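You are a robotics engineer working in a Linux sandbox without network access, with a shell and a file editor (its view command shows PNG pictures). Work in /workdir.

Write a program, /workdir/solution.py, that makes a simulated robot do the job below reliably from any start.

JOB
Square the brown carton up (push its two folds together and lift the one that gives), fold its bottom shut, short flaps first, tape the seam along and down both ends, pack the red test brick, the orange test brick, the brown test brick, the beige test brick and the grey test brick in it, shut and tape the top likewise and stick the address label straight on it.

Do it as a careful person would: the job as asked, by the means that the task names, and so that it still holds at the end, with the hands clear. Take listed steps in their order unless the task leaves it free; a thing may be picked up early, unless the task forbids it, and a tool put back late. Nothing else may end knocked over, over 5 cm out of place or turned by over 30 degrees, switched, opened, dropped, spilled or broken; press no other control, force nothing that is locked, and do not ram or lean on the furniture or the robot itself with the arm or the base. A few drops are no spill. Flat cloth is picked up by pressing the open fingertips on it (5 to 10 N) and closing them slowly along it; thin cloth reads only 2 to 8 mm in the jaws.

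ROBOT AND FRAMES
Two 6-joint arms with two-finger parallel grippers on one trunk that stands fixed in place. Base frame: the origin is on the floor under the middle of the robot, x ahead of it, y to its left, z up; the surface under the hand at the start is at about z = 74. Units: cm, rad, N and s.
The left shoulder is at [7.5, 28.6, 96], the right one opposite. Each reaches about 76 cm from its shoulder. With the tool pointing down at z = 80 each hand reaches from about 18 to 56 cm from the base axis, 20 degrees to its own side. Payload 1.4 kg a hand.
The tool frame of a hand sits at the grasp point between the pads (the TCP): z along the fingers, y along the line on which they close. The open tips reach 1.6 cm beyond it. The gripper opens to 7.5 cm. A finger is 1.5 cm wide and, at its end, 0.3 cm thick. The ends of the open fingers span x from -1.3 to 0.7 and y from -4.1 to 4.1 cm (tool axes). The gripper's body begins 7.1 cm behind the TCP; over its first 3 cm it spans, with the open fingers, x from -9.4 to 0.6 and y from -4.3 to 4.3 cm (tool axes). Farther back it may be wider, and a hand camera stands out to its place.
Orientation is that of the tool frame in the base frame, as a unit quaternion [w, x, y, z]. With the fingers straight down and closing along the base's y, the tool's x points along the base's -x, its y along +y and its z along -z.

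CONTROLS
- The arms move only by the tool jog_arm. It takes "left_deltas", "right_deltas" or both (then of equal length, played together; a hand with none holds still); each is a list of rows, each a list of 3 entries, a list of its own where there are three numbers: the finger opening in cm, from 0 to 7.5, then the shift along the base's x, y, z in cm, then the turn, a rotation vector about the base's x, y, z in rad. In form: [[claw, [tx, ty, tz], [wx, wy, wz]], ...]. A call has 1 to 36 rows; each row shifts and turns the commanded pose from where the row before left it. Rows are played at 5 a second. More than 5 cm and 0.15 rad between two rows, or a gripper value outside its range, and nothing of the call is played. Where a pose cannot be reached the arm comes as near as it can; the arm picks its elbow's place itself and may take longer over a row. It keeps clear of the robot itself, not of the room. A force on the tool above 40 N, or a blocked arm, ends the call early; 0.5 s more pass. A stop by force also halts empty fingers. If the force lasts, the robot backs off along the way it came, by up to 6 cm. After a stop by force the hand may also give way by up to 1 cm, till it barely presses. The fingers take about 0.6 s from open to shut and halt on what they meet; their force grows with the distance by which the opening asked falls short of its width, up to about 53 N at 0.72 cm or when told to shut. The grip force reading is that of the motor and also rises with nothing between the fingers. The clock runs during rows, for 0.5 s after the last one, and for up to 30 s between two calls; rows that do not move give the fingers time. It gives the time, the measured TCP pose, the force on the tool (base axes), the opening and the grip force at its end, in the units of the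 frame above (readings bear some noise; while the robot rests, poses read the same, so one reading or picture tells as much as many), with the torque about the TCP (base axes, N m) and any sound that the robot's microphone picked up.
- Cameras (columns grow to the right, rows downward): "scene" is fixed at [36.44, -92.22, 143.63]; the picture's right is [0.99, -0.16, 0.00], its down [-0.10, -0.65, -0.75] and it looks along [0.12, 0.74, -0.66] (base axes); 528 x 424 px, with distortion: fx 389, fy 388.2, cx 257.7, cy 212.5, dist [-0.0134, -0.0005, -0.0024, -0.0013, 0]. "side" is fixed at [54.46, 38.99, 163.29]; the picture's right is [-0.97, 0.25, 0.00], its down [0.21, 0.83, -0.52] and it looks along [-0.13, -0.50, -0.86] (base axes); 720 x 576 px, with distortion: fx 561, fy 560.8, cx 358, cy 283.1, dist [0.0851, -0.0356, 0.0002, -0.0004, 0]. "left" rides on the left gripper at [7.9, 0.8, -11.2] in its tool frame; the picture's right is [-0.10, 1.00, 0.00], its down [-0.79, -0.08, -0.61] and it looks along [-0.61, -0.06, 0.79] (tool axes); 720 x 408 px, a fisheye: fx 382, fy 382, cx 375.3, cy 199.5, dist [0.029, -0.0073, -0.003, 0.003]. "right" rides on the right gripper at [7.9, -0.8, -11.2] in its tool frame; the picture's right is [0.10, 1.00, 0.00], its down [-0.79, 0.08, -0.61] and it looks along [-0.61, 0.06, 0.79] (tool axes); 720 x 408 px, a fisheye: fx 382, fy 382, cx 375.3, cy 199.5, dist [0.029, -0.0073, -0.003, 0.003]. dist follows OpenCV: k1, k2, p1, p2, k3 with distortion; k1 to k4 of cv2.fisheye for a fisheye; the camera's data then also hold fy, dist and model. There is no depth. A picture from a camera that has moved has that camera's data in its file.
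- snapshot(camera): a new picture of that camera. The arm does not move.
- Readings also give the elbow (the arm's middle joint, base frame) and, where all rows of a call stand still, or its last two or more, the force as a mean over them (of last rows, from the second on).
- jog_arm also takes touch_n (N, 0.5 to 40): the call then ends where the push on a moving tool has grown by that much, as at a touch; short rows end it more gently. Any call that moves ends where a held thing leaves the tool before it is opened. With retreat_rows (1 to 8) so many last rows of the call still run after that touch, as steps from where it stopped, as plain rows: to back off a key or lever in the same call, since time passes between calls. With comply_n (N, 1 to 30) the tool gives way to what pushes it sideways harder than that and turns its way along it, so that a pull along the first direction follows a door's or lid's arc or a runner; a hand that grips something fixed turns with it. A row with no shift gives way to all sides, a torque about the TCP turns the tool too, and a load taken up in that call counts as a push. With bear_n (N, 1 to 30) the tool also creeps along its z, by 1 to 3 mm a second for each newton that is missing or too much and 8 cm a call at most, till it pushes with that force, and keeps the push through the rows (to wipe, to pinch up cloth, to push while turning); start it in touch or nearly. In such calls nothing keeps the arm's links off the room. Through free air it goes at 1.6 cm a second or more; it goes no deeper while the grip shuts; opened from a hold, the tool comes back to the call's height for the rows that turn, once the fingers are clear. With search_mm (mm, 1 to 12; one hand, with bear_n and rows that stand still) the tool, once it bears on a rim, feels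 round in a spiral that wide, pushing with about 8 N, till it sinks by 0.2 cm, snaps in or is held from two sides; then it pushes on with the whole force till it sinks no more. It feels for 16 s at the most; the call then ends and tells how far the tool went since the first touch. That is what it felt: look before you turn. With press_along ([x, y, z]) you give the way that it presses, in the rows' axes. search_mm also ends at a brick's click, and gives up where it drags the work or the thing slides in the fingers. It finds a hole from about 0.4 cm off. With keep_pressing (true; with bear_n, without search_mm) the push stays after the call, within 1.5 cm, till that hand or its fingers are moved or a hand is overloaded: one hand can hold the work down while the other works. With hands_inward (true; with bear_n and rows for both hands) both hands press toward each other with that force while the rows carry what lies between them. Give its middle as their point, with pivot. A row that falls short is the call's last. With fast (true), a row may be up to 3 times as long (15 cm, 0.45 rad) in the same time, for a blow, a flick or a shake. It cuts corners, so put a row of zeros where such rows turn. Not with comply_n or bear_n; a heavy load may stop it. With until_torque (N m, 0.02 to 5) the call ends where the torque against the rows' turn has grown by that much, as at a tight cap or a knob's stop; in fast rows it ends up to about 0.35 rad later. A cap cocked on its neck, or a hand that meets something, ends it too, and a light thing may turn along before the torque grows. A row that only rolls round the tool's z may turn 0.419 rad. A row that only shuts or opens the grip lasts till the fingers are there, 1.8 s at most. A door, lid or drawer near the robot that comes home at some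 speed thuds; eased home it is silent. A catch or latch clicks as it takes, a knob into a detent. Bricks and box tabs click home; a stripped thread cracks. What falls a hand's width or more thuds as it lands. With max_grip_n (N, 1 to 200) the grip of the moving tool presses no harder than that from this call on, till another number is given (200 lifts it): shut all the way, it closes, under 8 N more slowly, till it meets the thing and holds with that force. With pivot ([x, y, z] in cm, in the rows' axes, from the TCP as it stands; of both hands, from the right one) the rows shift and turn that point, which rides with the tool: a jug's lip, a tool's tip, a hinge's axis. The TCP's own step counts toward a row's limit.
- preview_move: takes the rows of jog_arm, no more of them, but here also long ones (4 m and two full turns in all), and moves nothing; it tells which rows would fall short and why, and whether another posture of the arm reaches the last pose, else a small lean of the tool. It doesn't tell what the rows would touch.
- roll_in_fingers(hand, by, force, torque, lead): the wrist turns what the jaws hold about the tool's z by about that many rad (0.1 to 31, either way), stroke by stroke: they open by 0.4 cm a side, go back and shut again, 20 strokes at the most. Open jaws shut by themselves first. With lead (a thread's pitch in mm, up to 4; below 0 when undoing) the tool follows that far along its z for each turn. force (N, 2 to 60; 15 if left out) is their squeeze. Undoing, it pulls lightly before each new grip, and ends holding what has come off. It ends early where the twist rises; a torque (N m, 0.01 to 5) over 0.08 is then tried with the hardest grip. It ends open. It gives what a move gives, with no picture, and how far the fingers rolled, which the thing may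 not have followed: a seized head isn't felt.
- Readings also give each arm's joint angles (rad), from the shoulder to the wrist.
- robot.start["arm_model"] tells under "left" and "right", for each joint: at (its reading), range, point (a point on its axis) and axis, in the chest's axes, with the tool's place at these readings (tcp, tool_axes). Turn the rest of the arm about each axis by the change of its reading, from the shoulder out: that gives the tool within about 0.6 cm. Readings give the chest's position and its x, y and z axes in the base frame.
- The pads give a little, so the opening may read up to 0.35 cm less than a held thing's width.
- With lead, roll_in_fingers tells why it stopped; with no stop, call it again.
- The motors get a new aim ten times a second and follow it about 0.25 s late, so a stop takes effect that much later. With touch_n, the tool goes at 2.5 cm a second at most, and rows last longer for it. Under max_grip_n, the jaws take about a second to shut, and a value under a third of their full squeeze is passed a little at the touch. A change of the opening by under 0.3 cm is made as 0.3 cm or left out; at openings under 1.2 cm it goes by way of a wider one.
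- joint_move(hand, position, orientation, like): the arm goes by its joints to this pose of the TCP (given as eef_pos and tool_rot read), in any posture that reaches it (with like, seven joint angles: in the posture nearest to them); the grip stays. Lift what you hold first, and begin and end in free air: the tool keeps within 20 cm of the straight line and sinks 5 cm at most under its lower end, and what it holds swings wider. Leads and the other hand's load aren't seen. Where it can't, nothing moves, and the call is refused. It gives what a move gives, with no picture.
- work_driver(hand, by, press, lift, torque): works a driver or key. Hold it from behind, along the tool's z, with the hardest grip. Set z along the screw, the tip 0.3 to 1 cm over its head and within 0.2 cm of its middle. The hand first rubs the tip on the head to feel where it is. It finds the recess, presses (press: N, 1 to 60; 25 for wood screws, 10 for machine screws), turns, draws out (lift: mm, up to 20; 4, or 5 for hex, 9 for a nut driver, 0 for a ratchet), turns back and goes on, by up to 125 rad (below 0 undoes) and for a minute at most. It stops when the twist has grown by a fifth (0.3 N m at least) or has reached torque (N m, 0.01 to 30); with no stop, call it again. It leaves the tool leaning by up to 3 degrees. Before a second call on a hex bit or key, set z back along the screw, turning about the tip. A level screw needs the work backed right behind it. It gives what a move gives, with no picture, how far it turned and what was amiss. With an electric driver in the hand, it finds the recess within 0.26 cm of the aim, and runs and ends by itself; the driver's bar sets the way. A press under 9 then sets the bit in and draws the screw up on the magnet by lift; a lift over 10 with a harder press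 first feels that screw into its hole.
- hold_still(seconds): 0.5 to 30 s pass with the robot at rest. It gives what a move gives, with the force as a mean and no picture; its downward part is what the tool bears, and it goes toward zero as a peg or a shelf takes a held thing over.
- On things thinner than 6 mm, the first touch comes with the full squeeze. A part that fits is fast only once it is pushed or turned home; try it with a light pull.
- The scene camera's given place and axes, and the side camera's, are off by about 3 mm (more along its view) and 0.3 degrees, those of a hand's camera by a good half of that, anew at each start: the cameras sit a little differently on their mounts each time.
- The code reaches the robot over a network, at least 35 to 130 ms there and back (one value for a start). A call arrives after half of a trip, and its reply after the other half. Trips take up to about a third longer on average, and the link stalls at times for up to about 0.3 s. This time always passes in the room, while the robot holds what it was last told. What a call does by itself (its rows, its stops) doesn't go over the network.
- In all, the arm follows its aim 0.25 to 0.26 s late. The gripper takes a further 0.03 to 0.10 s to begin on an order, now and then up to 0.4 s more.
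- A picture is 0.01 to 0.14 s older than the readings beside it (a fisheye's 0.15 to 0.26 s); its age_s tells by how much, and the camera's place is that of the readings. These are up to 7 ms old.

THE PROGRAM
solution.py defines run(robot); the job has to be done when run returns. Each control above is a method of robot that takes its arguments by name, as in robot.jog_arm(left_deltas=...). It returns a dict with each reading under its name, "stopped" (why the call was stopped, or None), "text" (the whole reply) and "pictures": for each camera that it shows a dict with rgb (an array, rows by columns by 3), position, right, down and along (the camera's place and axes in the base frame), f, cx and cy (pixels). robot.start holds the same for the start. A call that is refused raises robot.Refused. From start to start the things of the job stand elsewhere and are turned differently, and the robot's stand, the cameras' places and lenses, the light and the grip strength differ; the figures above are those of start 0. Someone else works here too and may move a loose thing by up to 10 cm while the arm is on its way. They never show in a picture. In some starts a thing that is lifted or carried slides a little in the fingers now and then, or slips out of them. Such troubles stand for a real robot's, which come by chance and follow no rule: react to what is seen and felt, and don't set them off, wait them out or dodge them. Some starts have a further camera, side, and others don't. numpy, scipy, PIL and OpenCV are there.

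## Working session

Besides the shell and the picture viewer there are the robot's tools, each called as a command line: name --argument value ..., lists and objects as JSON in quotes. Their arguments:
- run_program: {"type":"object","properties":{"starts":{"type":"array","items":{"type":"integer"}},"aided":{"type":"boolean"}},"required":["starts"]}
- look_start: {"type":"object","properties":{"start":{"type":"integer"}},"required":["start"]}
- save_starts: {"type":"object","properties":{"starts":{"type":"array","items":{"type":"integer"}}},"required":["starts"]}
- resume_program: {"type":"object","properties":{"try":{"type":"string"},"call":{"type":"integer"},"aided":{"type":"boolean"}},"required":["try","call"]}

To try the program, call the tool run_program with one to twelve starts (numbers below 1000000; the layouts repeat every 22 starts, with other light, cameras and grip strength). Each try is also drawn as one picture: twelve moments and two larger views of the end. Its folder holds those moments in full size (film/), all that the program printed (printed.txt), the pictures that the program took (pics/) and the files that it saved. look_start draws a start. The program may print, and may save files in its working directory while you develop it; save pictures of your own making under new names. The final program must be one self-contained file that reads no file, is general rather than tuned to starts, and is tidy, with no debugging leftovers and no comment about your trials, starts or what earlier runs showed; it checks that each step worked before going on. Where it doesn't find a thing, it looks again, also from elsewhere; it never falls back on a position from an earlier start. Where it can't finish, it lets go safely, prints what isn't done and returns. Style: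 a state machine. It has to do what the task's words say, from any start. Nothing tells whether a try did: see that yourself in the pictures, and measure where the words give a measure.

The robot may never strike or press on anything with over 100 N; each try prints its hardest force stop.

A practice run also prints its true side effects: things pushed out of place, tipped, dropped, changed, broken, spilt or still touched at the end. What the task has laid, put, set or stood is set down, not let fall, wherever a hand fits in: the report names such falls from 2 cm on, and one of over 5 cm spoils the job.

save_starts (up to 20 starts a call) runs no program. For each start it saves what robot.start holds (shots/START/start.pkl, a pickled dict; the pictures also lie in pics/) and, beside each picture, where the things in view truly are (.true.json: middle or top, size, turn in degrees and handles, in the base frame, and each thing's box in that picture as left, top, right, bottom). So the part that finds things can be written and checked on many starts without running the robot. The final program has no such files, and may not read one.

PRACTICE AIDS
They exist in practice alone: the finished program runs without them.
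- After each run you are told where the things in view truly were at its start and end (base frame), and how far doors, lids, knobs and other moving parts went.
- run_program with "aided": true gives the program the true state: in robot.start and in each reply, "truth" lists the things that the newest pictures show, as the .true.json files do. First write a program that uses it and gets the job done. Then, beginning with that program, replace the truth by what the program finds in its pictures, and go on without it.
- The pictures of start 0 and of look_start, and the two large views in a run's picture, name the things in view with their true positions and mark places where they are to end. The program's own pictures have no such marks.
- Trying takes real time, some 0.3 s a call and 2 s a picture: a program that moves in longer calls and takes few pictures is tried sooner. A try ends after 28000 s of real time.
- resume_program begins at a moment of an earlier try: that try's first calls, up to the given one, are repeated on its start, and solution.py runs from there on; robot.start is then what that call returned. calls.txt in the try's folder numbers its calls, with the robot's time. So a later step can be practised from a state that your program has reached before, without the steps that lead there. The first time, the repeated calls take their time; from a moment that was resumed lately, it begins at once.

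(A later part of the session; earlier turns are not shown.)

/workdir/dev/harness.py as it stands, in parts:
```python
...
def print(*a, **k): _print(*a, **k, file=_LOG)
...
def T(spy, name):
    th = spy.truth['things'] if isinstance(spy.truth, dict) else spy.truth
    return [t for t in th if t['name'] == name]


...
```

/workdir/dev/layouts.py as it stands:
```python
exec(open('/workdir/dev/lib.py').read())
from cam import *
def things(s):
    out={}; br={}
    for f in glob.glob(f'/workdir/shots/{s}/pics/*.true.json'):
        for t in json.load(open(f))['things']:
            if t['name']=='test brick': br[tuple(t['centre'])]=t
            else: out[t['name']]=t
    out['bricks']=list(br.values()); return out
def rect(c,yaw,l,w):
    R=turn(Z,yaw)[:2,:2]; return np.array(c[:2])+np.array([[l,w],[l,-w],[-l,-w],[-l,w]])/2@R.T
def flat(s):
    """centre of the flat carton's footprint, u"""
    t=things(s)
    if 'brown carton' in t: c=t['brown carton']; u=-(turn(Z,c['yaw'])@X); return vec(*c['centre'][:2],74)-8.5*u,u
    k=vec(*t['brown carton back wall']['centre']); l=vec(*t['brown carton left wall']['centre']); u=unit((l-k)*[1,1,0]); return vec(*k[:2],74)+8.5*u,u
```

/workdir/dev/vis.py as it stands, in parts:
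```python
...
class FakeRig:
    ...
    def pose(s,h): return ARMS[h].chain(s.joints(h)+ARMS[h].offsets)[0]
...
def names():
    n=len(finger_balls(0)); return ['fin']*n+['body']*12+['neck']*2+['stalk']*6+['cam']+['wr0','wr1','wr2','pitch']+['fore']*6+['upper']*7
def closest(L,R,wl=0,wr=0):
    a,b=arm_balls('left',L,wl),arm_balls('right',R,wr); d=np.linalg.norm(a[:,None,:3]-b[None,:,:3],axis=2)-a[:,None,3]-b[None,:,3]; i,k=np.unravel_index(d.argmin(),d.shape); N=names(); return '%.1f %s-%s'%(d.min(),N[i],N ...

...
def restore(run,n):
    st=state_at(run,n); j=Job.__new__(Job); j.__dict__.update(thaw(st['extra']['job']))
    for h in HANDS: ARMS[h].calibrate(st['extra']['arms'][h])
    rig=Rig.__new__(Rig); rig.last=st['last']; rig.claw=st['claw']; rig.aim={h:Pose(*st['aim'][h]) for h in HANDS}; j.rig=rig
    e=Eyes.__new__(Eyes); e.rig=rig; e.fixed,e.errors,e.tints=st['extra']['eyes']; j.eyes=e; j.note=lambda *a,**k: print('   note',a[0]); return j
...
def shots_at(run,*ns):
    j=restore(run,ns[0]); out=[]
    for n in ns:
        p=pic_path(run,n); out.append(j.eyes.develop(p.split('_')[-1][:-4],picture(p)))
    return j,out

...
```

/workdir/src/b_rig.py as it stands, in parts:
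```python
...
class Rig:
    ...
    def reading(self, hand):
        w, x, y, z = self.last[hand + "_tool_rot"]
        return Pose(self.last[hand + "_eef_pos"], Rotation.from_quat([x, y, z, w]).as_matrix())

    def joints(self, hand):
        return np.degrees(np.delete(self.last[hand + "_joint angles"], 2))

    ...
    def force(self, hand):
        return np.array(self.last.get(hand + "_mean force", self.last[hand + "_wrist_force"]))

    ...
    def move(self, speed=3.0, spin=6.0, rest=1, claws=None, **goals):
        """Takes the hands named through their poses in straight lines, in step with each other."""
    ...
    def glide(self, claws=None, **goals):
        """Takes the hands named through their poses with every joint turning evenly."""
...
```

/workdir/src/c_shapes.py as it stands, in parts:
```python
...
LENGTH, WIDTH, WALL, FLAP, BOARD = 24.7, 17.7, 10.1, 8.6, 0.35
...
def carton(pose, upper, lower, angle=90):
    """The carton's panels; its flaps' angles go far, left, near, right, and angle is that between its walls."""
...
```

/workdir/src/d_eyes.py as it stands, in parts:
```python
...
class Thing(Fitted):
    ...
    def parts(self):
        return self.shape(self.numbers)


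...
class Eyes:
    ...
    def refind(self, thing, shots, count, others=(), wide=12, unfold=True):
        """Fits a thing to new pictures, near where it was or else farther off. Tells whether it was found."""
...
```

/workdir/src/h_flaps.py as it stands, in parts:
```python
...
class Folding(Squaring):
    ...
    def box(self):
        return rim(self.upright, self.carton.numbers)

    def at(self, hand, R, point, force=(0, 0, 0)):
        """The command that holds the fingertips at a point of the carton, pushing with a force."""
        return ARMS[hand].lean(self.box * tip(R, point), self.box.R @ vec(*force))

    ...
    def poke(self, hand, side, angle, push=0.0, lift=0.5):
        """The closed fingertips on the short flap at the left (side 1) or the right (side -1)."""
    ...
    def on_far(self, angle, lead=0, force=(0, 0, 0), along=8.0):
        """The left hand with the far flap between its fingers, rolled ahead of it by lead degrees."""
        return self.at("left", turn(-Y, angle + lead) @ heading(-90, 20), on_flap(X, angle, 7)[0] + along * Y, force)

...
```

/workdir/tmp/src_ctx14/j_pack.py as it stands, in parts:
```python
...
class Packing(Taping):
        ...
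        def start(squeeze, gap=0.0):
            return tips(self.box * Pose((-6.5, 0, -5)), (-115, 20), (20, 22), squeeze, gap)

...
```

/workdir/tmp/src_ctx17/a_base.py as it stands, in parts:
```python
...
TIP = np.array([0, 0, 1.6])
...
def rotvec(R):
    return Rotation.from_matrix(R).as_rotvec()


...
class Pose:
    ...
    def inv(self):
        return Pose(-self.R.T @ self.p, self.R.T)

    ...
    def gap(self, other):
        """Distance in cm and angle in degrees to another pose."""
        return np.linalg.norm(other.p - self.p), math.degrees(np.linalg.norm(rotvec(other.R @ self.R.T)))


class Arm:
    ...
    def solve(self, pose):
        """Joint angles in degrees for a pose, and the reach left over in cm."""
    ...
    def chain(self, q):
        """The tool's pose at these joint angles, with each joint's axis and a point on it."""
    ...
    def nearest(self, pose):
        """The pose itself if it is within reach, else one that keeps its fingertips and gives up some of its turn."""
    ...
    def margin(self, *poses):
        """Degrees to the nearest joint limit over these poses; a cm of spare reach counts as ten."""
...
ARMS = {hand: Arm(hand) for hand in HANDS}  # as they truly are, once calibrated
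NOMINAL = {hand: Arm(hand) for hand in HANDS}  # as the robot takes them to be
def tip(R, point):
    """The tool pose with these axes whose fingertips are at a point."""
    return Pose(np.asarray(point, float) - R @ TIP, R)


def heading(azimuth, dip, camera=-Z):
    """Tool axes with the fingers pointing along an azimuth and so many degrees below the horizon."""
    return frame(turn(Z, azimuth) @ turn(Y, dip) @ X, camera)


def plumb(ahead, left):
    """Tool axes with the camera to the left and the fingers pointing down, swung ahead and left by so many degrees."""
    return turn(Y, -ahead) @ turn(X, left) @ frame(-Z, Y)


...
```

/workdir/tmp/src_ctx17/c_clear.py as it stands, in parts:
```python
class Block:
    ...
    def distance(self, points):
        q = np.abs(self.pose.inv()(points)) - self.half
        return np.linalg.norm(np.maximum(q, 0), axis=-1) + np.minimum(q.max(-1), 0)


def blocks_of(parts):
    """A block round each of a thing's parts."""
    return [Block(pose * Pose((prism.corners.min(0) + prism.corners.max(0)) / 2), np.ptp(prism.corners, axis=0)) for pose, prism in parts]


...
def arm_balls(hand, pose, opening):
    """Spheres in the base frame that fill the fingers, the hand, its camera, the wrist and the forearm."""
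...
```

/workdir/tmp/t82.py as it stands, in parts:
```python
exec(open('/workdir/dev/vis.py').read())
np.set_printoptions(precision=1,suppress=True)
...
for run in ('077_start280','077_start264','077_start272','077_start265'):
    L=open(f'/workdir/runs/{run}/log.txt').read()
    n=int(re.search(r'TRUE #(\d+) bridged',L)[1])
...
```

```bash
cd /workdir && grep -n "self.ready(\|check_place(" src/*.py | cut -c1-170; cat > tmp/t83.py <<'E'
exec(open('/workdir/dev/vis.py').read())
np.set_printoptions(precision=1,suppress=True)
import sys
for d in sorted(glob.glob('/workdir/runs/07[3-7]_start*')):
    run=d.split('/')[-1]; L=open(d+'/log.txt').read()
    for m in re.finditer(r'TRUE #(\d+) started (.*)',L):
        n=int(m[1]); j=restore(run,n); j1=restore(run,n-1)
        print(run,n,'F',j.box.R.T@j.rig.force('left'),'lag',np.round(j.rig.pose('left').gap(j.on_far(52,6)),1),'rtip',j1.box.inv()(j1.rig.pose('right')(TIP)),re.sub(r'\b(kbf|fbf|lbf|rbf) \d+; ','',m[2])[:100])
E
python3 tmp/t83.py
```

```text
src/h_flaps.py:68:    def check_place(self, distance=4.5, angle=11):
src/h_flaps.py:120:        self.ready({"left": OPEN, "right": 5}, lambda: {"left": VIEW_CARTON["left"], "right": self.by_right_flap(at_right, 11)})
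src/h_flaps.py:142:        self.ready({"left": 0, "right": 0}, lambda: {"right": self.poke("right", -1, at_right, lift=4), "left": self.poke("left", 1, at_left, lift=4)})
src/h_flaps.py:143:        self.check_place()
src/h_flaps.py:180:        self.ready({"left": OPEN, "right": 0}, lambda: {"right": self.on_near(-13, 8, 45), "left": self.on_far(angle, along=16)})
src/h_flaps.py:181:        self.check_place()
src/h_flaps.py:249:        self.ready({"left": CORNER, "right": OPEN}, lambda: {"left": self.at_corner(7, 5), "right": self.astride(9.5)}, unfold=True)
src/h_flaps.py:252:        self.check_place(2.5, 4)
src/h_flaps.py:259:        self.ready({"left": CORNER}, lambda: {"left": self.at_corner(3, 2.5)})
src/j_pack.py:37:        self.check_place()
src/j_pack.py:228:        self.check_place()
src/k_label.py:54:        self.check_place()
src/k_label.py:99:            self.ready({"left": 0, "right": OPEN}, lambda: {"left": laid(9, 1.5, 12), "right": VIEW_CARTON["right"]})
075_start248 621 F [-0.4  1.1  4.7] lag [0.7 3.2] rtip [-3.6  5.8 -2.3] w0.25 ftf 55; ltf 109; lw 88; carton [53.7, -19.2, 79.2] yaw -58.0 tilt 90
075_start256 482 F [-0.3  0.5  4.8] lag [0.7 3. ] rtip [-3.6  6.1 -2.3] w0.26 ftf 55; ltf 110; lw 88; carton [52.8, -20.9, 79.2] yaw -58.0 tilt 90
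077_start264 474 F [0.9 0.8 4.3] lag [0.7 2.1] rtip [-3.5  5.8 -1.9] w0.27 ftf 57; ltf 105; lw 88; carton [52.9, -19.6, 79.2] yaw -58.0 tilt 90
077_start265 468 F [ 4.6  9.8 16.8] lag [ 5.9 17.3] rtip [-3.7  5.6 -2.9] w2.21 ftf -4; ltf 31; lw 92; rtf 130; carton [52.6, -21.6, 83.4] yaw -52.0 tilt 105
077_start265 514 F [ 4.6 13.  13.2] lag [ 4.8 12.8] rtip [-3.7  5.5 -2.7] w2.01 ftf 4; ltf 33; lw 92; rtf 123; carton [50.3, -23.3, 82.0] yaw -46.0 tilt 100
077_start265 539 F [ 2.9  9.4 14.4] lag [ 7.9 17.6] rtip [-2.9  5.9  7.5] w1.25 ftf 4; ltf 33; lw 92; rtf 80; carton [49.6, -25.9, 85.9] yaw -39.0 tilt 115
077_start265 561 F [ 3.8  7.8 11.1] lag [ 7.1 28.5] rtip [-3.4  5.5 -2.6] w0.59 ltf 30; lw 92; rtf 127; carton [48.1, -28.5, 85.3] yaw -30.0 tilt 112
077_start272 482 F [0.9 2.4 4.8] lag [1.1 2.7] rtip [-3.6  5.8 -2. ] w0.27 ftf 55; ltf 108; lw 88; carton [53.3, -20.7, 79.2] yaw -58.0 tilt 90
077_start280 623 F [ 3.9  6.7 14.2] lag [3.9 8.6] rtip [-4.2  7.6 10.2] w1.73 ftf 19; ltf 82; lw 90; rtf 82; carton [52.7, -22.1, 81.6] yaw -57.0 tilt 98
```

```bash
cd /workdir && cat > tmp/t84.py <<'E'
exec(open('/workdir/dev/vis.py').read())
np.set_printoptions(precision=0,suppress=True)
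import sys
for d in sorted(glob.glob('/workdir/runs/07[4-7]_start*')):
    run=d.split('/')[-1]; L=open(d+'/log.txt').read()
    for m in re.finditer(r"== long_flaps t.*\n(?:.*\n){0,8}?   look \[\((\d+), 'scene'\), \((\d+), 'right'\), \((\d+), 'left'\)\].*\n(.*)",L):
        ns=[int(m[k]) for k in (1,2,3)]
        try: j,shots=shots_at(run,*ns)
        except Exception as e: print(run,ns,'skip'); continue
        out=[]
        for guess in (82,20):
            j=restore(run,ns[0]); j.carton.numbers[5]=guess; j.eyes.refind(j.carton,shots,60,unfold=True); out.append(str(j.carton.numbers[4:]))
        print(run,ns[0],j.upright,*out,re.findall(r'[lr][tb]f \d+',m[4]))
E
python3 tmp/t84.py
```

```text
074_start225 143 False [-0. 81.  0. 85.] [-0. 92.  0. 85.] ['lbf 91', 'rbf 93']
074_start231 126 False [-1. 80. -1. 87.] [-1. 86. -1. 84.] ['lbf 95', 'rbf 89']
074_start234 136 False [-0. 82. -0. 82.] [-0. 93. -1. 82.] []
074_start234 156 False [-1. 82. -0. 88.] [-1. 86. -0. 87.] ['lbf 93', 'rbf 94']
074_start238 131 False [-1. 80. -2. 85.] [-1. 74. -2. 78.] ['lbf 90', 'rbf 93']
075_start247 144 False [-0. 87. -1. 75.] [-0. 87. -2. 78.] ['lbf 91', 'rbf 87']
075_start248 156 False [-1. 82. -0. 85.] [-1. 80. -0. 79.] ['lbf 93', 'rbf 93']
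075_start248 611 True [-1. 82.  2. 78.] [-1. 62.  2. 63.] []
075_start253 131 False [-1. 86. -2. 85.] [-1. 86. -2. 85.] ['lbf 93', 'rbf 88']
075_start256 137 False [-1. 97. -1. 85.] [ -1. 100.  -2.  93.] ['lbf 94', 'rbf 92']
075_start256 473 True [-1. 69.  0. 61.] [-1. 35.  1. 49.] ['lbf 90', 'ltf 80', 'rtf 80']
077_start264 146 False [-1. 91. -1. 85.] [-1. 91. -1. 88.] ['lbf 91', 'rbf 92']
077_start264 464 True [-1. 82.  0. 80.] [-1. 68.  0. 67.] ['lbf 90', 'ltf 80', 'rtf 80']
077_start265 130 False [-1. 80. -1. 90.] [-1. 93. -1. 89.] ['lbf 91', 'rbf 98']
077_start265 459 True [-1. 20. -0. 67.] [-1. 19. -0. 67.] ['lbf 90', 'ltf 29', 'rtf 80']
077_start265 484 True [-4. 22.  1. 64.] [-4. 22.  0. 64.] []
077_start265 505 True [-4. 23.  3. 57.] [-4. 23.  3. 57.] ['lbf 90', 'ltf 29', 'rtf 80']
077_start265 529 True [-2. 24.  3. 64.] [-2. 24.  3. 62.] ['lbf 90', 'ltf 29', 'rtf 97']
077_start265 552 True [-2. 21.  1. 54.] [-2. 21.  1. 54.] []
077_start272 150 False [-0. 94. -2. 91.] [-0. 67. -2. 74.] ['lbf 91', 'rbf 90']
077_start272 473 True [-0. 89. -1. 84.] [-0. 68. -0. 18.] ['lbf 90', 'ltf 80', 'rtf 77']
077_start280 232 False [-0. 81. -2. 85.] [-0. 80. -2. 81.] []
077_start280 613 True [-0. 82.  0. 80.] [-0. 56.  1.  6.] []
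```

```bash
cd /workdir && cat > tmp/t85.py <<'E'
exec(open('/workdir/dev/vis.py').read())
np.set_printoptions(precision=1,suppress=True)
j=restore('077_start280',617); N=names()
for dyaw in (-8,0,8):
  j.carton.numbers[2]=32+dyaw; j.carton.numbers[4:]=(0,80,0,80)
  fl=blocks_of(j.carton.parts())
  for across in (-3.4,-2.5,-1.5,-0.5):
    row=[]
    for h in (11,7,2.5,-0.8):
        R=j.at("right", plumb(5, 45), (across, 6, h)); b=arm_balls('right',ARMS['right'].nearest(R),0)
        d=[(fl[i].distance(b[:,:3])-b[:,3]).min() for i in (1,7)]
        row.append('%s far %.1f near %.1f m%.0f'%(closest(j.on_far(0),R),*d,ARMS['right'].margin(R)))
    print(dyaw,across,' | '.join(row))
print('via over left flap')
for run,n in (('077_start280',596),('077_start280',215)):
    j=restore(run,n); back = j.at("left", heading(-88, 14, -X), (0, LENGTH / 2 + 0.5, -3))
    for nm,P in (('p65',j.poke("right",-1,65)),('hover40',j.poke("right",1,40,lift=5)),('hover25',j.poke("right",1,25,lift=5)),('hover30',j.poke("right",1,30,lift=5)),*[('via %d %d'%(y,z),j.at('right',plumb(25,-18),(0,y,z))) for y,z in ((4,10),(8,10),(12,10))]):
        Q=ARMS['right'].nearest(P); print(j.upright,nm,j.box.inv()(P(TIP)),'margin %.0f'%ARMS['right'].margin(P),'miss',np.round(P.gap(Q),1),closest(back,Q))
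E
python3 tmp/t85.py; grep -h "TRUE.* both \|left over" runs/07[3-7]_*/log.txt | sed -E 's/.*#[0-9]+ (both|left over).*(l[tb]f [0-9]+); lw.*/\1 \2/' | cut -c1-30 | tr '\n' ';'
```

```text
-8 -3.4 11.2 fin-fin far 10.5 near 2.5 m-13 | 11.4 fin-fin far 7.4 near -0.2 m-5 | 11.8 fin-fin far 4.4 near 0.1 m3 | 12.1 fin-body far 4.4 near 0.1 m8
-8 -2.5 10.3 fin-fin far 9.8 near 2.7 m-14 | 10.5 fin-fin far 6.8 near 0.6 m-6 | 11.0 fin-fin far 3.6 near 0.9 m2 | 11.5 fin-body far 3.4 near 1.0 m7
-8 -1.5 9.4 fin-fin far 8.9 near 3.1 m-15 | 9.6 fin-fin far 6.2 near 1.5 m-7 | 10.1 fin-fin far 2.8 near 1.8 m0 | 10.8 fin-body far 2.4 near 2.0 m5
-8 -0.5 8.5 fin-fin far 8.1 near 3.6 m-17 | 8.7 fin-fin far 5.7 near 2.4 m-9 | 9.2 fin-fin far 2.0 near 2.7 m-1 | 10.1 fin-fin far 1.4 near 3.0 m4
0 -3.4 11.2 fin-fin far 11.7 near 2.6 m-22 | 11.4 fin-fin far 9.5 near -0.9 m-14 | 11.8 fin-fin far 6.4 near -0.6 m-6 | 12.1 fin-body far 5.7 near -0.2 m-1
0 -2.5 10.3 fin-fin far 10.9 near 2.9 m-24 | 10.5 fin-fin far 8.7 near -0.2 m-16 | 11.0 fin-fin far 5.6 near 0.2 m-8 | 11.5 fin-body far 4.9 near 0.6 m-3
0 -1.5 9.4 fin-fin far 9.9 near 3.1 m-26 | 9.6 fin-fin far 7.8 near 0.7 m-17 | 10.1 fin-fin far 4.7 near 1.1 m-9 | 10.8 fin-body far 4.0 near 1.5 m-4
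0 -0.5 8.5 fin-fin far 8.9 near 3.5 m-29 | 8.7 fin-fin far 6.9 near 1.6 m-19 | 9.2 fin-fin far 3.9 near 2.0 m-11 | 10.1 fin-fin far 3.1 near 2.4 m-6
8 -3.4 11.2 fin-fin far 11.8 near 3.0 m-32 | 11.4 fin-fin far 10.5 near -0.4 m-23 | 11.8 fin-fin far 8.3 near -1.2 m-15 | 12.1 fin-body far 7.4 near -0.8 m-10
8 -2.5 10.3 fin-fin far 10.9 near 3.2 m-35 | 10.5 fin-fin far 9.7 near -0.3 m-25 | 11.0 fin-fin far 7.5 near -0.4 m-17 | 11.5 fin-body far 6.5 near -0.0 m-12
8 -1.5 9.4 fin-fin far 9.9 near 3.6 m-40 | 9.6 fin-fin far 8.8 near 0.3 m-27 | 10.1 fin-fin far 6.6 near 0.6 m-19 | 10.8 fin-body far 5.6 near 0.8 m-13
8 -0.5 8.5 fin-fin far 8.9 near 3.7 m-44 | 8.7 fin-fin far 7.9 near 1.1 m-31 | 9.2 fin-fin far 5.7 near 1.5 m-21 | 10.1 fin-fin far 4.6 near 1.6 m-16
via over left flap
True p65 [-0.  -6.5  2.8] margin 49 miss [0. 0.] 17.0 fin-cam
True hover40 [ 0.  11.9  7.8] margin 35 miss [0. 0.] 8.1 wr2-cam
True hover25 [ 0.  14.   7.6] margin 32 miss [0. 0.] 7.4 wr2-cam
True hover30 [ 0.  13.3  7.7] margin 33 miss [0. 0.] 7.6 wr2-cam
True via 4 10 [ 0.  4. 10.] margin 47 miss [0. 0.] 13.6 wr2-cam
True via 8 10 [-0.  8. 10.] margin 42 miss [0. 0.] 11.2 wr2-cam
True via 12 10 [-0. 12. 10.] margin 35 miss [0. 0.] 9.5 wr2-cam
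False p65 [ 0.  -6.5  2.8] margin 32 miss [0. 0.] 17.0 fin-cam
False hover40 [ 0.  11.9  7.8] margin 31 miss [0. 0.] 8.0 wr2-cam
False hover25 [-0.  14.   7.6] margin 30 miss [0. 0.] 7.3 wr2-cam
False hover30 [-0.  13.3  7.7] margin 30 miss [0. 0.] 7.5 wr2-cam
False via 4 10 [ 0.  4. 10.] margin 28 miss [0. 0.] 13.5 wr2-cam
False via 8 10 [ 0.  8. 10.] margin 27 miss [0. 0.] 11.1 wr2-cam
False via 12 10 [-0. 12. 10.] margin 26 miss [0. 0.] 9.4 wr2-cam
both lbf 92;left over lbf 153;both lbf 88;left over ltf 3;both lbf 82;left over lbf 155;both lbf 93;left over lbf 157;both lbf 93;left over lbf 150;both lbf 93;left over ltf 3;both lbf 78;left over lbf 151;both lbf 83;left over lbf 149;both lbf 85;left over lbf 150;both lbf 84;left over lbf 153;both ltf 82;left over ltf 133;both lbf 84;left over ltf 3;both lbf 86;left over lbf 155;both ltf 80;left over ltf 133;both lbf 91;left over lbf 151;both ltf 87;left over ltf 133;both lbf 93;left over lbf 151;both ltf 75;left over ltf 20;both lbf 87;left over lbf 150;both ltf 81;left over ltf 133;both lbf 84;left over lbf 152;both ltf 83;left over ltf 133;
```

```bash
cd /workdir && cat > tmp/e_lock.py <<'E'
def experiment(spy, rig):
    arm = ARMS['right']
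    def show(tag):
        t = [l for l in rig.last['text'].split('\n') if 'reach' in l or 'allow' in l or 'stopped' in l]
        print(tag, rig.joints('right').round(1), rig.pose('right')(TIP).round(1), rig.force('right').round(), [x[:150] for x in t])
    spy.verbose = False
    def lock():
        R = min((plumb(a, 20) for a in range(-50, 10)), key=lambda R: abs(arm.solve(tip(R, (46, -25, 75)))[0][3] - 84))
        rig.glide(right=tip(R, (46, -25, 84)), claws={'right': 0}); rig.move(right=tip(R, (46, -25, 76)), speed=1); show('ready')
        rig.move(right=tip(R, (46, -25, 66)), speed=1.2); show('pressed')
        rig.move(right=tip(R, (46, -25, 84)), speed=1.2); show('up')
    def pitch(by):
        q = rig.joints('right'); a = NOMINAL['right'].chain(q)[0]; q[3] -= by; b = NOMINAL['right'].chain(q)[0]
        rig.last = spy.jog_arm(right_deltas=[[0, (b.p - a.p).tolist(), rotvec(b.R @ a.R.T).tolist()]]); show('pitch %d' % by)
    def joint(by):
        q = rig.joints('right'); q[3] -= by; q[2] -= 5; b = NOMINAL['right'].chain(q)[0]; x, y, z, w = Rotation.from_matrix(b.R).as_quat()
        try:
            rig.last = spy.joint_move(hand='right', position=b.p.tolist(), orientation=[w, x, y, z], like=np.insert(np.radians(q), 2, 0).tolist()); show('joint %d' % by)
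        except spy.Refused as e: print('refused', e)
    def reset(): rig.aim['right'], rig.sent['right'] = rig.pose('right'), rig.reading('right')
    print(spy.start['arm_model']['right'])
    lock(); pitch(8); pitch(8); joint(10); reset()
    lock(); joint(10); pitch(8); reset()
    lock(); pitch(4); pitch(4); reset()
E
dev/x < tmp/e_lock.py
```

```text
built e77
```

run_program --starts '[4]' --aided true

```text
start 4: the program ran to its end; ended at 40 s after 22 calls; force stops 3, the hardest at 40 N; side effects: none; picture: runs/078_start4/film.png
truly, at the start (base frame, cm): brown carton middle [47.0, -11.5, 74.2], turned -90.0 degrees; test brick middle [41.1, 32.6, 75.6], turned -29.0 degrees; brown carton inside top [42.5, -11.5, 82.8], turned -90.0 degrees; test brick middle [56.7, 25.4, 75.6], turned 179.0 degrees; test brick middle [41.7, 8.1, 75.6], turned 173.0 degrees; test brick middle [36.0, 24.0, 75.6], turned 2.0 degrees; test brick middle [38.1, 16.0, 75.6], turned 20.0 degrees; address label middle [58.5, 13.0, 81.5], turned -90.0 degrees; brown carton left bottom flap middle [38.0, -8.0, 74.9], turned to 0.0 degrees (shut 90.0, open 0.0); brown carton front bottom flap middle [37.6, -11.5, 74.2], turned to 0.0 degrees (shut 90.0, open 0.0); brown carton left wall middle [47.0, -8.0, 74.9], turned to 2.0 degrees (shut 90.0, open 0.0); brown carton back bottom flap middle [37.6, -28.5, 75.2], turned to 0.0 degrees (shut 90.0, open 0.0); brown carton right bottom flap middle [38.0, -32.0, 74.5], turned to -0.0 degrees (shut 90.0, open 0.0); brown carton left top flap middle [56.0, -8.0, 74.9], turned to 0.0 degrees (shut 90.0, open 0.0); brown carton back wall middle [47.0, -28.5, 75.2], turned to 178.0 degrees (shut 90.0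, open 0.0); label feeder middle [61.1, 13.0, 77.7], turned -90.0 degrees
truly, at the end (base frame, cm): brown carton middle [51.7, -8.6, 74.2], turned -90.0 degrees; test brick middle [41.1, 32.6, 75.6], turned -29.0 degrees; brown carton inside top [47.3, -8.6, 82.8], turned -90.0 degrees; test brick middle [56.7, 25.4, 75.6], turned 179.0 degrees; test brick middle [41.7, 8.1, 75.6], turned 173.0 degrees; test brick middle [36.0, 24.0, 75.6], turned 2.0 degrees; test brick middle [38.1, 16.0, 75.6], turned 20.0 degrees; address label middle [58.5, 13.0, 81.5], turned -90.0 degrees; brown carton back wall middle [51.8, -25.6, 75.2], turned to 178.0 degrees (shut 90.0, open 0.0); brown carton right wall middle [51.8, -29.1, 74.5], turned to 2.0 degrees (shut 90.0, open 0.0); brown carton back bottom flap middle [42.4, -25.6, 75.2], turned to 0.0 degrees (shut 90.0, open 0.0); brown carton right bottom flap middle [42.8, -29.1, 74.5], turned to 0.2 degrees (shut 90.0, open 0.0); brown carton back top flap middle [61.2, -25.5, 75.2], turned to 0.0 degrees (shut 90.0, open 0.0); brown carton right top flap middle [60.8, -29.0, 74.5], turned to 0.3 degrees (shut 90.0, open 0.0); brown carton front bottom flap middle [42.4, -8.6, 74.2], turned to 0.1 degrees (shut 90.0, open 0.0); brown carton left wall middle [51.7, -5.0, 74.9], turned to 2.0 degrees (shut 90.0, open 0.0)
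truly, parts that move: brown carton left bottom flap turns from 90 (shut) to 0 (open) degrees: 0 at the start, 0 to 0 on the way, -0 at the end; brown carton front bottom flap turns from 90 (shut) to 0 (open) degrees: 0 at the start, 0 to 0.1 on the way, 0.1 at the end; brown carton left wall turns from 90 (shut) to 0 (open) degrees: 2 at the start, 2 to 2 on the way, 2 at the end; brown carton back bottom flap turns from 90 (shut) to 0 (open) degrees: 0 at the start, 0 to 0 on the way, 0 at the end; brown carton right bottom flap turns from 90 (shut) to 0 (open) degrees: -0 at the start, -0 to 0.2 on the way, 0.2 at the end; brown carton left top flap turns from 90 (shut) to 0 (open) degrees: 0 at the start, 0 to 0 on the way, 0 at the end; brown carton back wall turns from 90 (shut) to 0 (open) degrees: 178 at the start, 178 to 178 on the way, 178 at the end; brown carton right wall turns from 90 (shut) to 0 (open) degrees: 2 at the start, 2 to 2 on the way, 2 at the end
```

```bash
cd /workdir; grep -v "^#" runs/078_start4/log.txt | cut -c1-900 | sed 's/right hand out of reach, approached as far as the arm can/SHORT/; s/right joints allow a turn about the tool.s z of//'
```

```text
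{'at': [0.76061, 0.27192, 0.0, 1.50831, 1.34757, 1.57411, 0.75608], 'range': [[-2.58309, 3.01942], [-1.53589, 2.05949], [0.0, 0.0], [0.03491, 3.05433], [-1.53589, 1.53589], [0.03491, 3.10669], [-2.05949, 2.05949]], 'point': [[6.0, -30.0, -4.09], [7.45, -28.62, 0.0], [7.45, -28.62, 0.0], [12.58, -23.73, 25.43], [30.85, -6.35, 26.21], [33.78, -3.56, 18.86], [30.97, -6.26, 15.28]], 'axis': [[0.0, 0.0, 1.0], [-0.6894, 0.7244, 0.0], [0.0, 0.0, 0.0], [-0.6894, 0.7244, 0.0], [-0.6894, 0.7244, 0.0], [-0.7243, -0.6893, -0.0139], [0.0123, 0.0072, -0.9999]], 'slides': [False, False, False, False, False, False, False], 'tcp': [26.73, -6.18, 2.12], 'tool_axes': [[-0.9999, -0.0045, -0.0123], [-0.0046, 1.0, 0.0071], [0.0123, 0.0072, -0.9999]]}
ready [-6.7 70.3 52.5 84.5 73.1 83.6] [ 46.3 -25.2  76. ] [-5.  1.  1.] [": [0.524, -0.175]"]
pressed [-7.6 74.5 48.4 84.1 67.4 78.6] [ 47.3 -24.4  75.1] [-0. -0.  1.] ["left joints allow a turn about the tool's z of: [2.269, -1.92]"]
up [-6.6 55.2 61.7 84.3 74.  87. ] [ 46.3 -25.3  83.3] [ 7. -2. -1.] [": [0.524, -0.349]"]
pitch 8 [-6.6 55.1 61.7 77.1 74.3 87.1] [ 49.1 -25.8  82.4] [ 7. -2. -2.] [": [0.524, -1.047]"]
pitch 8 [-6.6 55.2 61.7 68.6 74.5 87. ] [ 52.5 -26.2  81.7] [ 5. -1.  0.] [": [0.524, -3.665]"]
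joint 10 [-6.6 55.  57.3 58.9 74.6 87. ] [ 58.7 -26.9  83.8] [-13.   2.  -1.] []
ready [-6.4 70.3 51.5 84.6 72.9 83.9] [ 46.8 -25.   76.2] [-5.  0.  1.] [": [0.524, -0.175]"]
pressed [-7.5 75.4 47.1 84.  65.4 78. ] [ 47.9 -23.9  75.1] [-7.  1.  2.] ["left joints allow a turn about the tool's z of: [2.269, -1.92]"]
up [-6.6 55.7 60.9 85.  74.7 86.8] [ 46.2 -25.5  83.2] [ 8. -2. -1.] [": [0.524, -0.349]"]
joint 10 [-6.6 55.4 56.5 75.3 74.8 86.9] [ 52.2 -26.3  83.8] [-10.   2.  -0.] []
pitch 8 [-6.6 55.4 56.4 67.2 74.8 86.8] [ 55.6 -26.7  83.6] [-6.  1. -1.] [": [0.524, -1.047]"]
ready [-6.4 70.4 52.1 84.3 72.9 83.7] [ 46.5 -25.   76. ] [-4.  0.  0.] [": [0.524, -0.175]"]
pressed [-7.4 75.5 47.  84.  65.7 78.7] [ 47.9 -23.9  75. ] [ 0. -1.  1.] ["left joints allow a turn about the tool's z of: [2.269, -1.92]"]
up [-6.6 55.2 61.8 84.3 74.3 86.7] [ 46.2 -25.4  83.2] [ 9. -2. -1.] [": [0.524, -0.524]"]
pitch 4 [-6.6 55.2 61.8 81.1 74.7 86.9] [ 47.4 -25.7  82.7] [ 3.  0. -1.] [": [0.524, -0.698]"]
pitch 4 [-6.6 55.2 61.8 76.9 74.7 86.9] [ 49.  -25.9  82.2] [-1.  0. -2.] [": [0.524, -1.047]"]
```

```bash
cd /workdir && python3 - <<'E'
s=open('tmp/e_lock.py').read()
s=s.replace("""        rig.move(right=tip(R, (46, -25, 66)), speed=1.2); show('pressed')
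""","""        for z in np.arange(73, 60, -1.0):
            ok = rig.move(right=tip(R, (46 + (75 - z) * .5, -25, z)), speed=0.7)
            if not ok: break
        show('pressed')
""").replace("    print(spy.start['arm_model']['right'])\n","").replace("[3] - 84","[3] - 85")
open('tmp/e_lock.py','w').write(s)
E
dev/x < tmp/e_lock.py
```

```text
built e78
```

run_program --starts '[4]'

```text
start 4: the program ran to its end; ended at 78 s after 47 calls; force stops 2, the hardest at 40 N; side effects: none; picture: runs/079_start4/film.png
truly, at the start (base frame, cm): brown carton middle [47.0, -11.5, 74.2], turned -90.0 degrees; test brick middle [41.1, 32.6, 75.6], turned -29.0 degrees; brown carton inside top [42.5, -11.5, 82.8], turned -90.0 degrees; test brick middle [56.7, 25.4, 75.6], turned 179.0 degrees; test brick middle [41.7, 8.1, 75.6], turned 173.0 degrees; test brick middle [36.0, 24.0, 75.6], turned 2.0 degrees; test brick middle [38.1, 16.0, 75.6], turned 20.0 degrees; address label middle [58.5, 13.0, 81.5], turned -90.0 degrees; brown carton left bottom flap middle [38.0, -8.0, 74.9], turned to 0.0 degrees (shut 90.0, open 0.0); brown carton front bottom flap middle [37.6, -11.5, 74.2], turned to 0.0 degrees (shut 90.0, open 0.0); brown carton left wall middle [47.0, -8.0, 74.9], turned to 2.0 degrees (shut 90.0, open 0.0); brown carton back bottom flap middle [37.6, -28.5, 75.2], turned to 0.0 degrees (shut 90.0, open 0.0); brown carton right bottom flap middle [38.0, -32.0, 74.5], turned to -0.0 degrees (shut 90.0, open 0.0); brown carton left top flap middle [56.0, -8.0, 74.9], turned to 0.0 degrees (shut 90.0, open 0.0); brown carton back wall middle [47.0, -28.5, 75.2], turned to 178.0 degrees (shut 90.0, open 0.0); label feeder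 middle [61.1, 13.0, 77.7], turned -90.0 degrees
truly, at the end (base frame, cm): brown carton middle [65.9, -7.0, 74.2], turned -86.0 degrees; test brick middle [41.1, 32.6, 75.6], turned -29.0 degrees; brown carton inside top [61.5, -7.3, 82.9], turned -86.0 degrees; test brick middle [56.7, 25.4, 75.6], turned 179.0 degrees; test brick middle [41.7, 8.1, 75.6], turned 173.0 degrees; test brick middle [36.0, 24.0, 75.6], turned 2.0 degrees; test brick middle [38.1, 16.0, 75.6], turned 20.0 degrees; address label middle [58.5, 13.0, 81.5], turned -90.0 degrees; brown carton back bottom flap middle [57.7, -24.6, 75.1], turned to 0.4 degrees (shut 90.0, open 0.0); brown carton right bottom flap middle [58.3, -28.0, 74.5], turned to -0.1 degrees (shut 90.0, open 0.0); brown carton back wall middle [67.1, -23.9, 75.2], turned to 178.0 degrees (shut 90.0, open 0.0); brown carton right wall middle [67.3, -27.4, 74.5], turned to 2.0 degrees (shut 90.0, open 0.0); brown carton front bottom flap middle [56.6, -7.6, 74.2], turned to 0.0 degrees (shut 90.0, open 0.0); brown carton left bottom flap middle [56.7, -4.1, 74.9], turned to 0.0 degrees (shut 90.0, open 0.0); red tape gun middle [48.4, -53.6, 76.9], turned 10.0 degrees; brown carton right top flap middle [76.3, -26.8, 74.5], turned to 0.1 degrees (shut 90.0, open 0.0)
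truly, parts that move: brown carton left bottom flap turns from 90 (shut) to 0 (open) degrees: 0 at the start, 0 to 0 on the way, 0 at the end; brown carton front bottom flap turns from 90 (shut) to 0 (open) degrees: 0 at the start, 0 to 0 on the way, 0 at the end; brown carton left wall turns from 90 (shut) to 0 (open) degrees: 2 at the start, 2 to 2 on the way, 2 at the end; brown carton back bottom flap turns from 90 (shut) to 0 (open) degrees: 0 at the start, 0 to 0.5 on the way, 0.4 at the end; brown carton right bottom flap turns from 90 (shut) to 0 (open) degrees: -0 at the start, -0.1 to 0.2 on the way, -0.1 at the end; brown carton left top flap turns from 90 (shut) to 0 (open) degrees: 0 at the start, 0 to 0 on the way, -0 at the end; brown carton back wall turns from 90 (shut) to 0 (open) degrees: 178 at the start, 178 to 178 on the way, 178 at the end; brown carton right wall turns from 90 (shut) to 0 (open) degrees: 2 at the start, 2 to 2 on the way, 2 at the end
```

```bash
cd /workdir; grep -v "^#" runs/079_start4/log.txt | cut -c1-400 | sed 's/right hand out of reach, approached as far as the arm can/SHORT/; s/right joints allow a turn about the tool.s z of//'; grep "stopped" runs/079_start4/log.txt | cut -c1-250
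```

```text
ready [-6.7 70.2 52.8 84.7 73.  84.2] [ 46.1 -25.1  76. ] [-6.  1.  1.] [": [0.524, -0.175]"]
pressed [-7.5 89.3 21.1 76.4 54.9 89.3] [ 58.5 -22.7  73.8] [-15.  -6.  30.] [": [0.349, 0.0]"]
up [-7.9 81.3 23.5 76.6 54.5 86.7] [ 60.  -23.2  79.9] [-23.   7.  -3.] ['SHORT: row 6 (row 6: joint 4 at its end (1 is at the shoulder); short by 1.2 cm and 0.017 rad)', ": [0.524, 0.0]"]
pitch 8 [-8.1 86.  20.7 78.4 54.4 86.3] [ 59.  -23.2  77. ] [-13.   1.  -3.] [": [0.524, 0.0]", 'stopped in row 1 (right hand): the force on the tool passed its limit at 40 N (the readings are from after the stop); the commanded pose is now the me']
pitch 8 [-8.1 83.7 23.6 70.4 54.5 86.3] [ 61.4 -23.6  77.6] [-15.   2.  -2.] [": [0.524, 0.0]"]
joint 10 [-8.  85.2 21.8 63.  54.5 86.2] [ 64.  -23.9  77.4] [-32.   4.   1.] []
ready [-6.8 66.7 49.5 84.5 72.8 81.4] [ 48.8 -25.5  79.2] [-7.  1.  1.] [": [0.524, -0.175]"]
pressed [-7.7 81.6 32.1 77.3 62.8 86.7] [ 55.8 -24.4  74.4] [-2. -9. 25.] [": [0.349, -0.175]"]
up [-7.2 53.9 54.6 85.5 71.7 83.5] [ 49.2 -25.5  86.9] [ 7.  0. -1.] [": [0.524, 0.0]"]
joint 10 [-7.2 53.5 49.7 75.9 71.7 83.3] [ 55.2 -26.3  88.6] [ 0. -1.  1.] []
pitch 8 [-7.1 53.5 49.6 68.4 71.7 83.4] [ 58.2 -26.5  88.8] [-4.  1. -1.] [": [0.524, -0.524]"]
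ready [-6.8 70.7 52.  84.5 72.9 84.3] [ 46.5 -25.2  75.8] [-8.  1.  1.] [": [0.524, -0.175]"]
pressed [-6.7 80.7 35.2 82.  66.2 82.2] [ 52.3 -24.   73.9] [-2.  0.  0.] ["left joints allow a turn about the tool's z of: [2.269, -1.92]"]
up [-6.5 54.8 62.2 85.7 73.4 87.6] [ 45.6 -25.   83.7] [ 8. -0. -1.] [": [0.349, -0.349]"]
pitch 4 [-6.6 54.8 62.5 82.2 73.4 87.6] [ 46.8 -25.2  83.1] [ 2.  1. -0.] [": [0.349, -0.698]"]
pitch 4 [-6.6 54.7 62.5 78.1 73.6 87.9] [ 48.5 -25.5  82.6] [ 1.  0. -2.] [": [0.349, -1.047]"]
#17 t29 jog r p[ 59.  -24.2  78.3] F[-13.   1.  -3.] w0.00 stops so far: 1, the hardest at 40 N // stopped in row 1 (right hand): the force on the tool passed its limit at 40 N (the readings are from after the stop); the commanded pose is now the mea
pitch 8 [-8.1 86.  20.7 78.4 54.4 86.3] [ 59.  -23.2  77. ] [-13.   1.  -3.] ["right joints allow a turn about the tool's z of: [0.524, 0.0]", 'stopped in row 1 (right hand): the force on the tool passed its limit at 40 N (the readings are from after
#43 t72 jog r p[ 52.7 -24.7  75.4] F[ 0. -0.  0.] w0.00 stops so far: 2, the hardest at 40 N // stopped in row 3 (right hand): the force on the tool passed its limit at 40 N (the readings are from after the stop); the commanded pose is now the measur
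```

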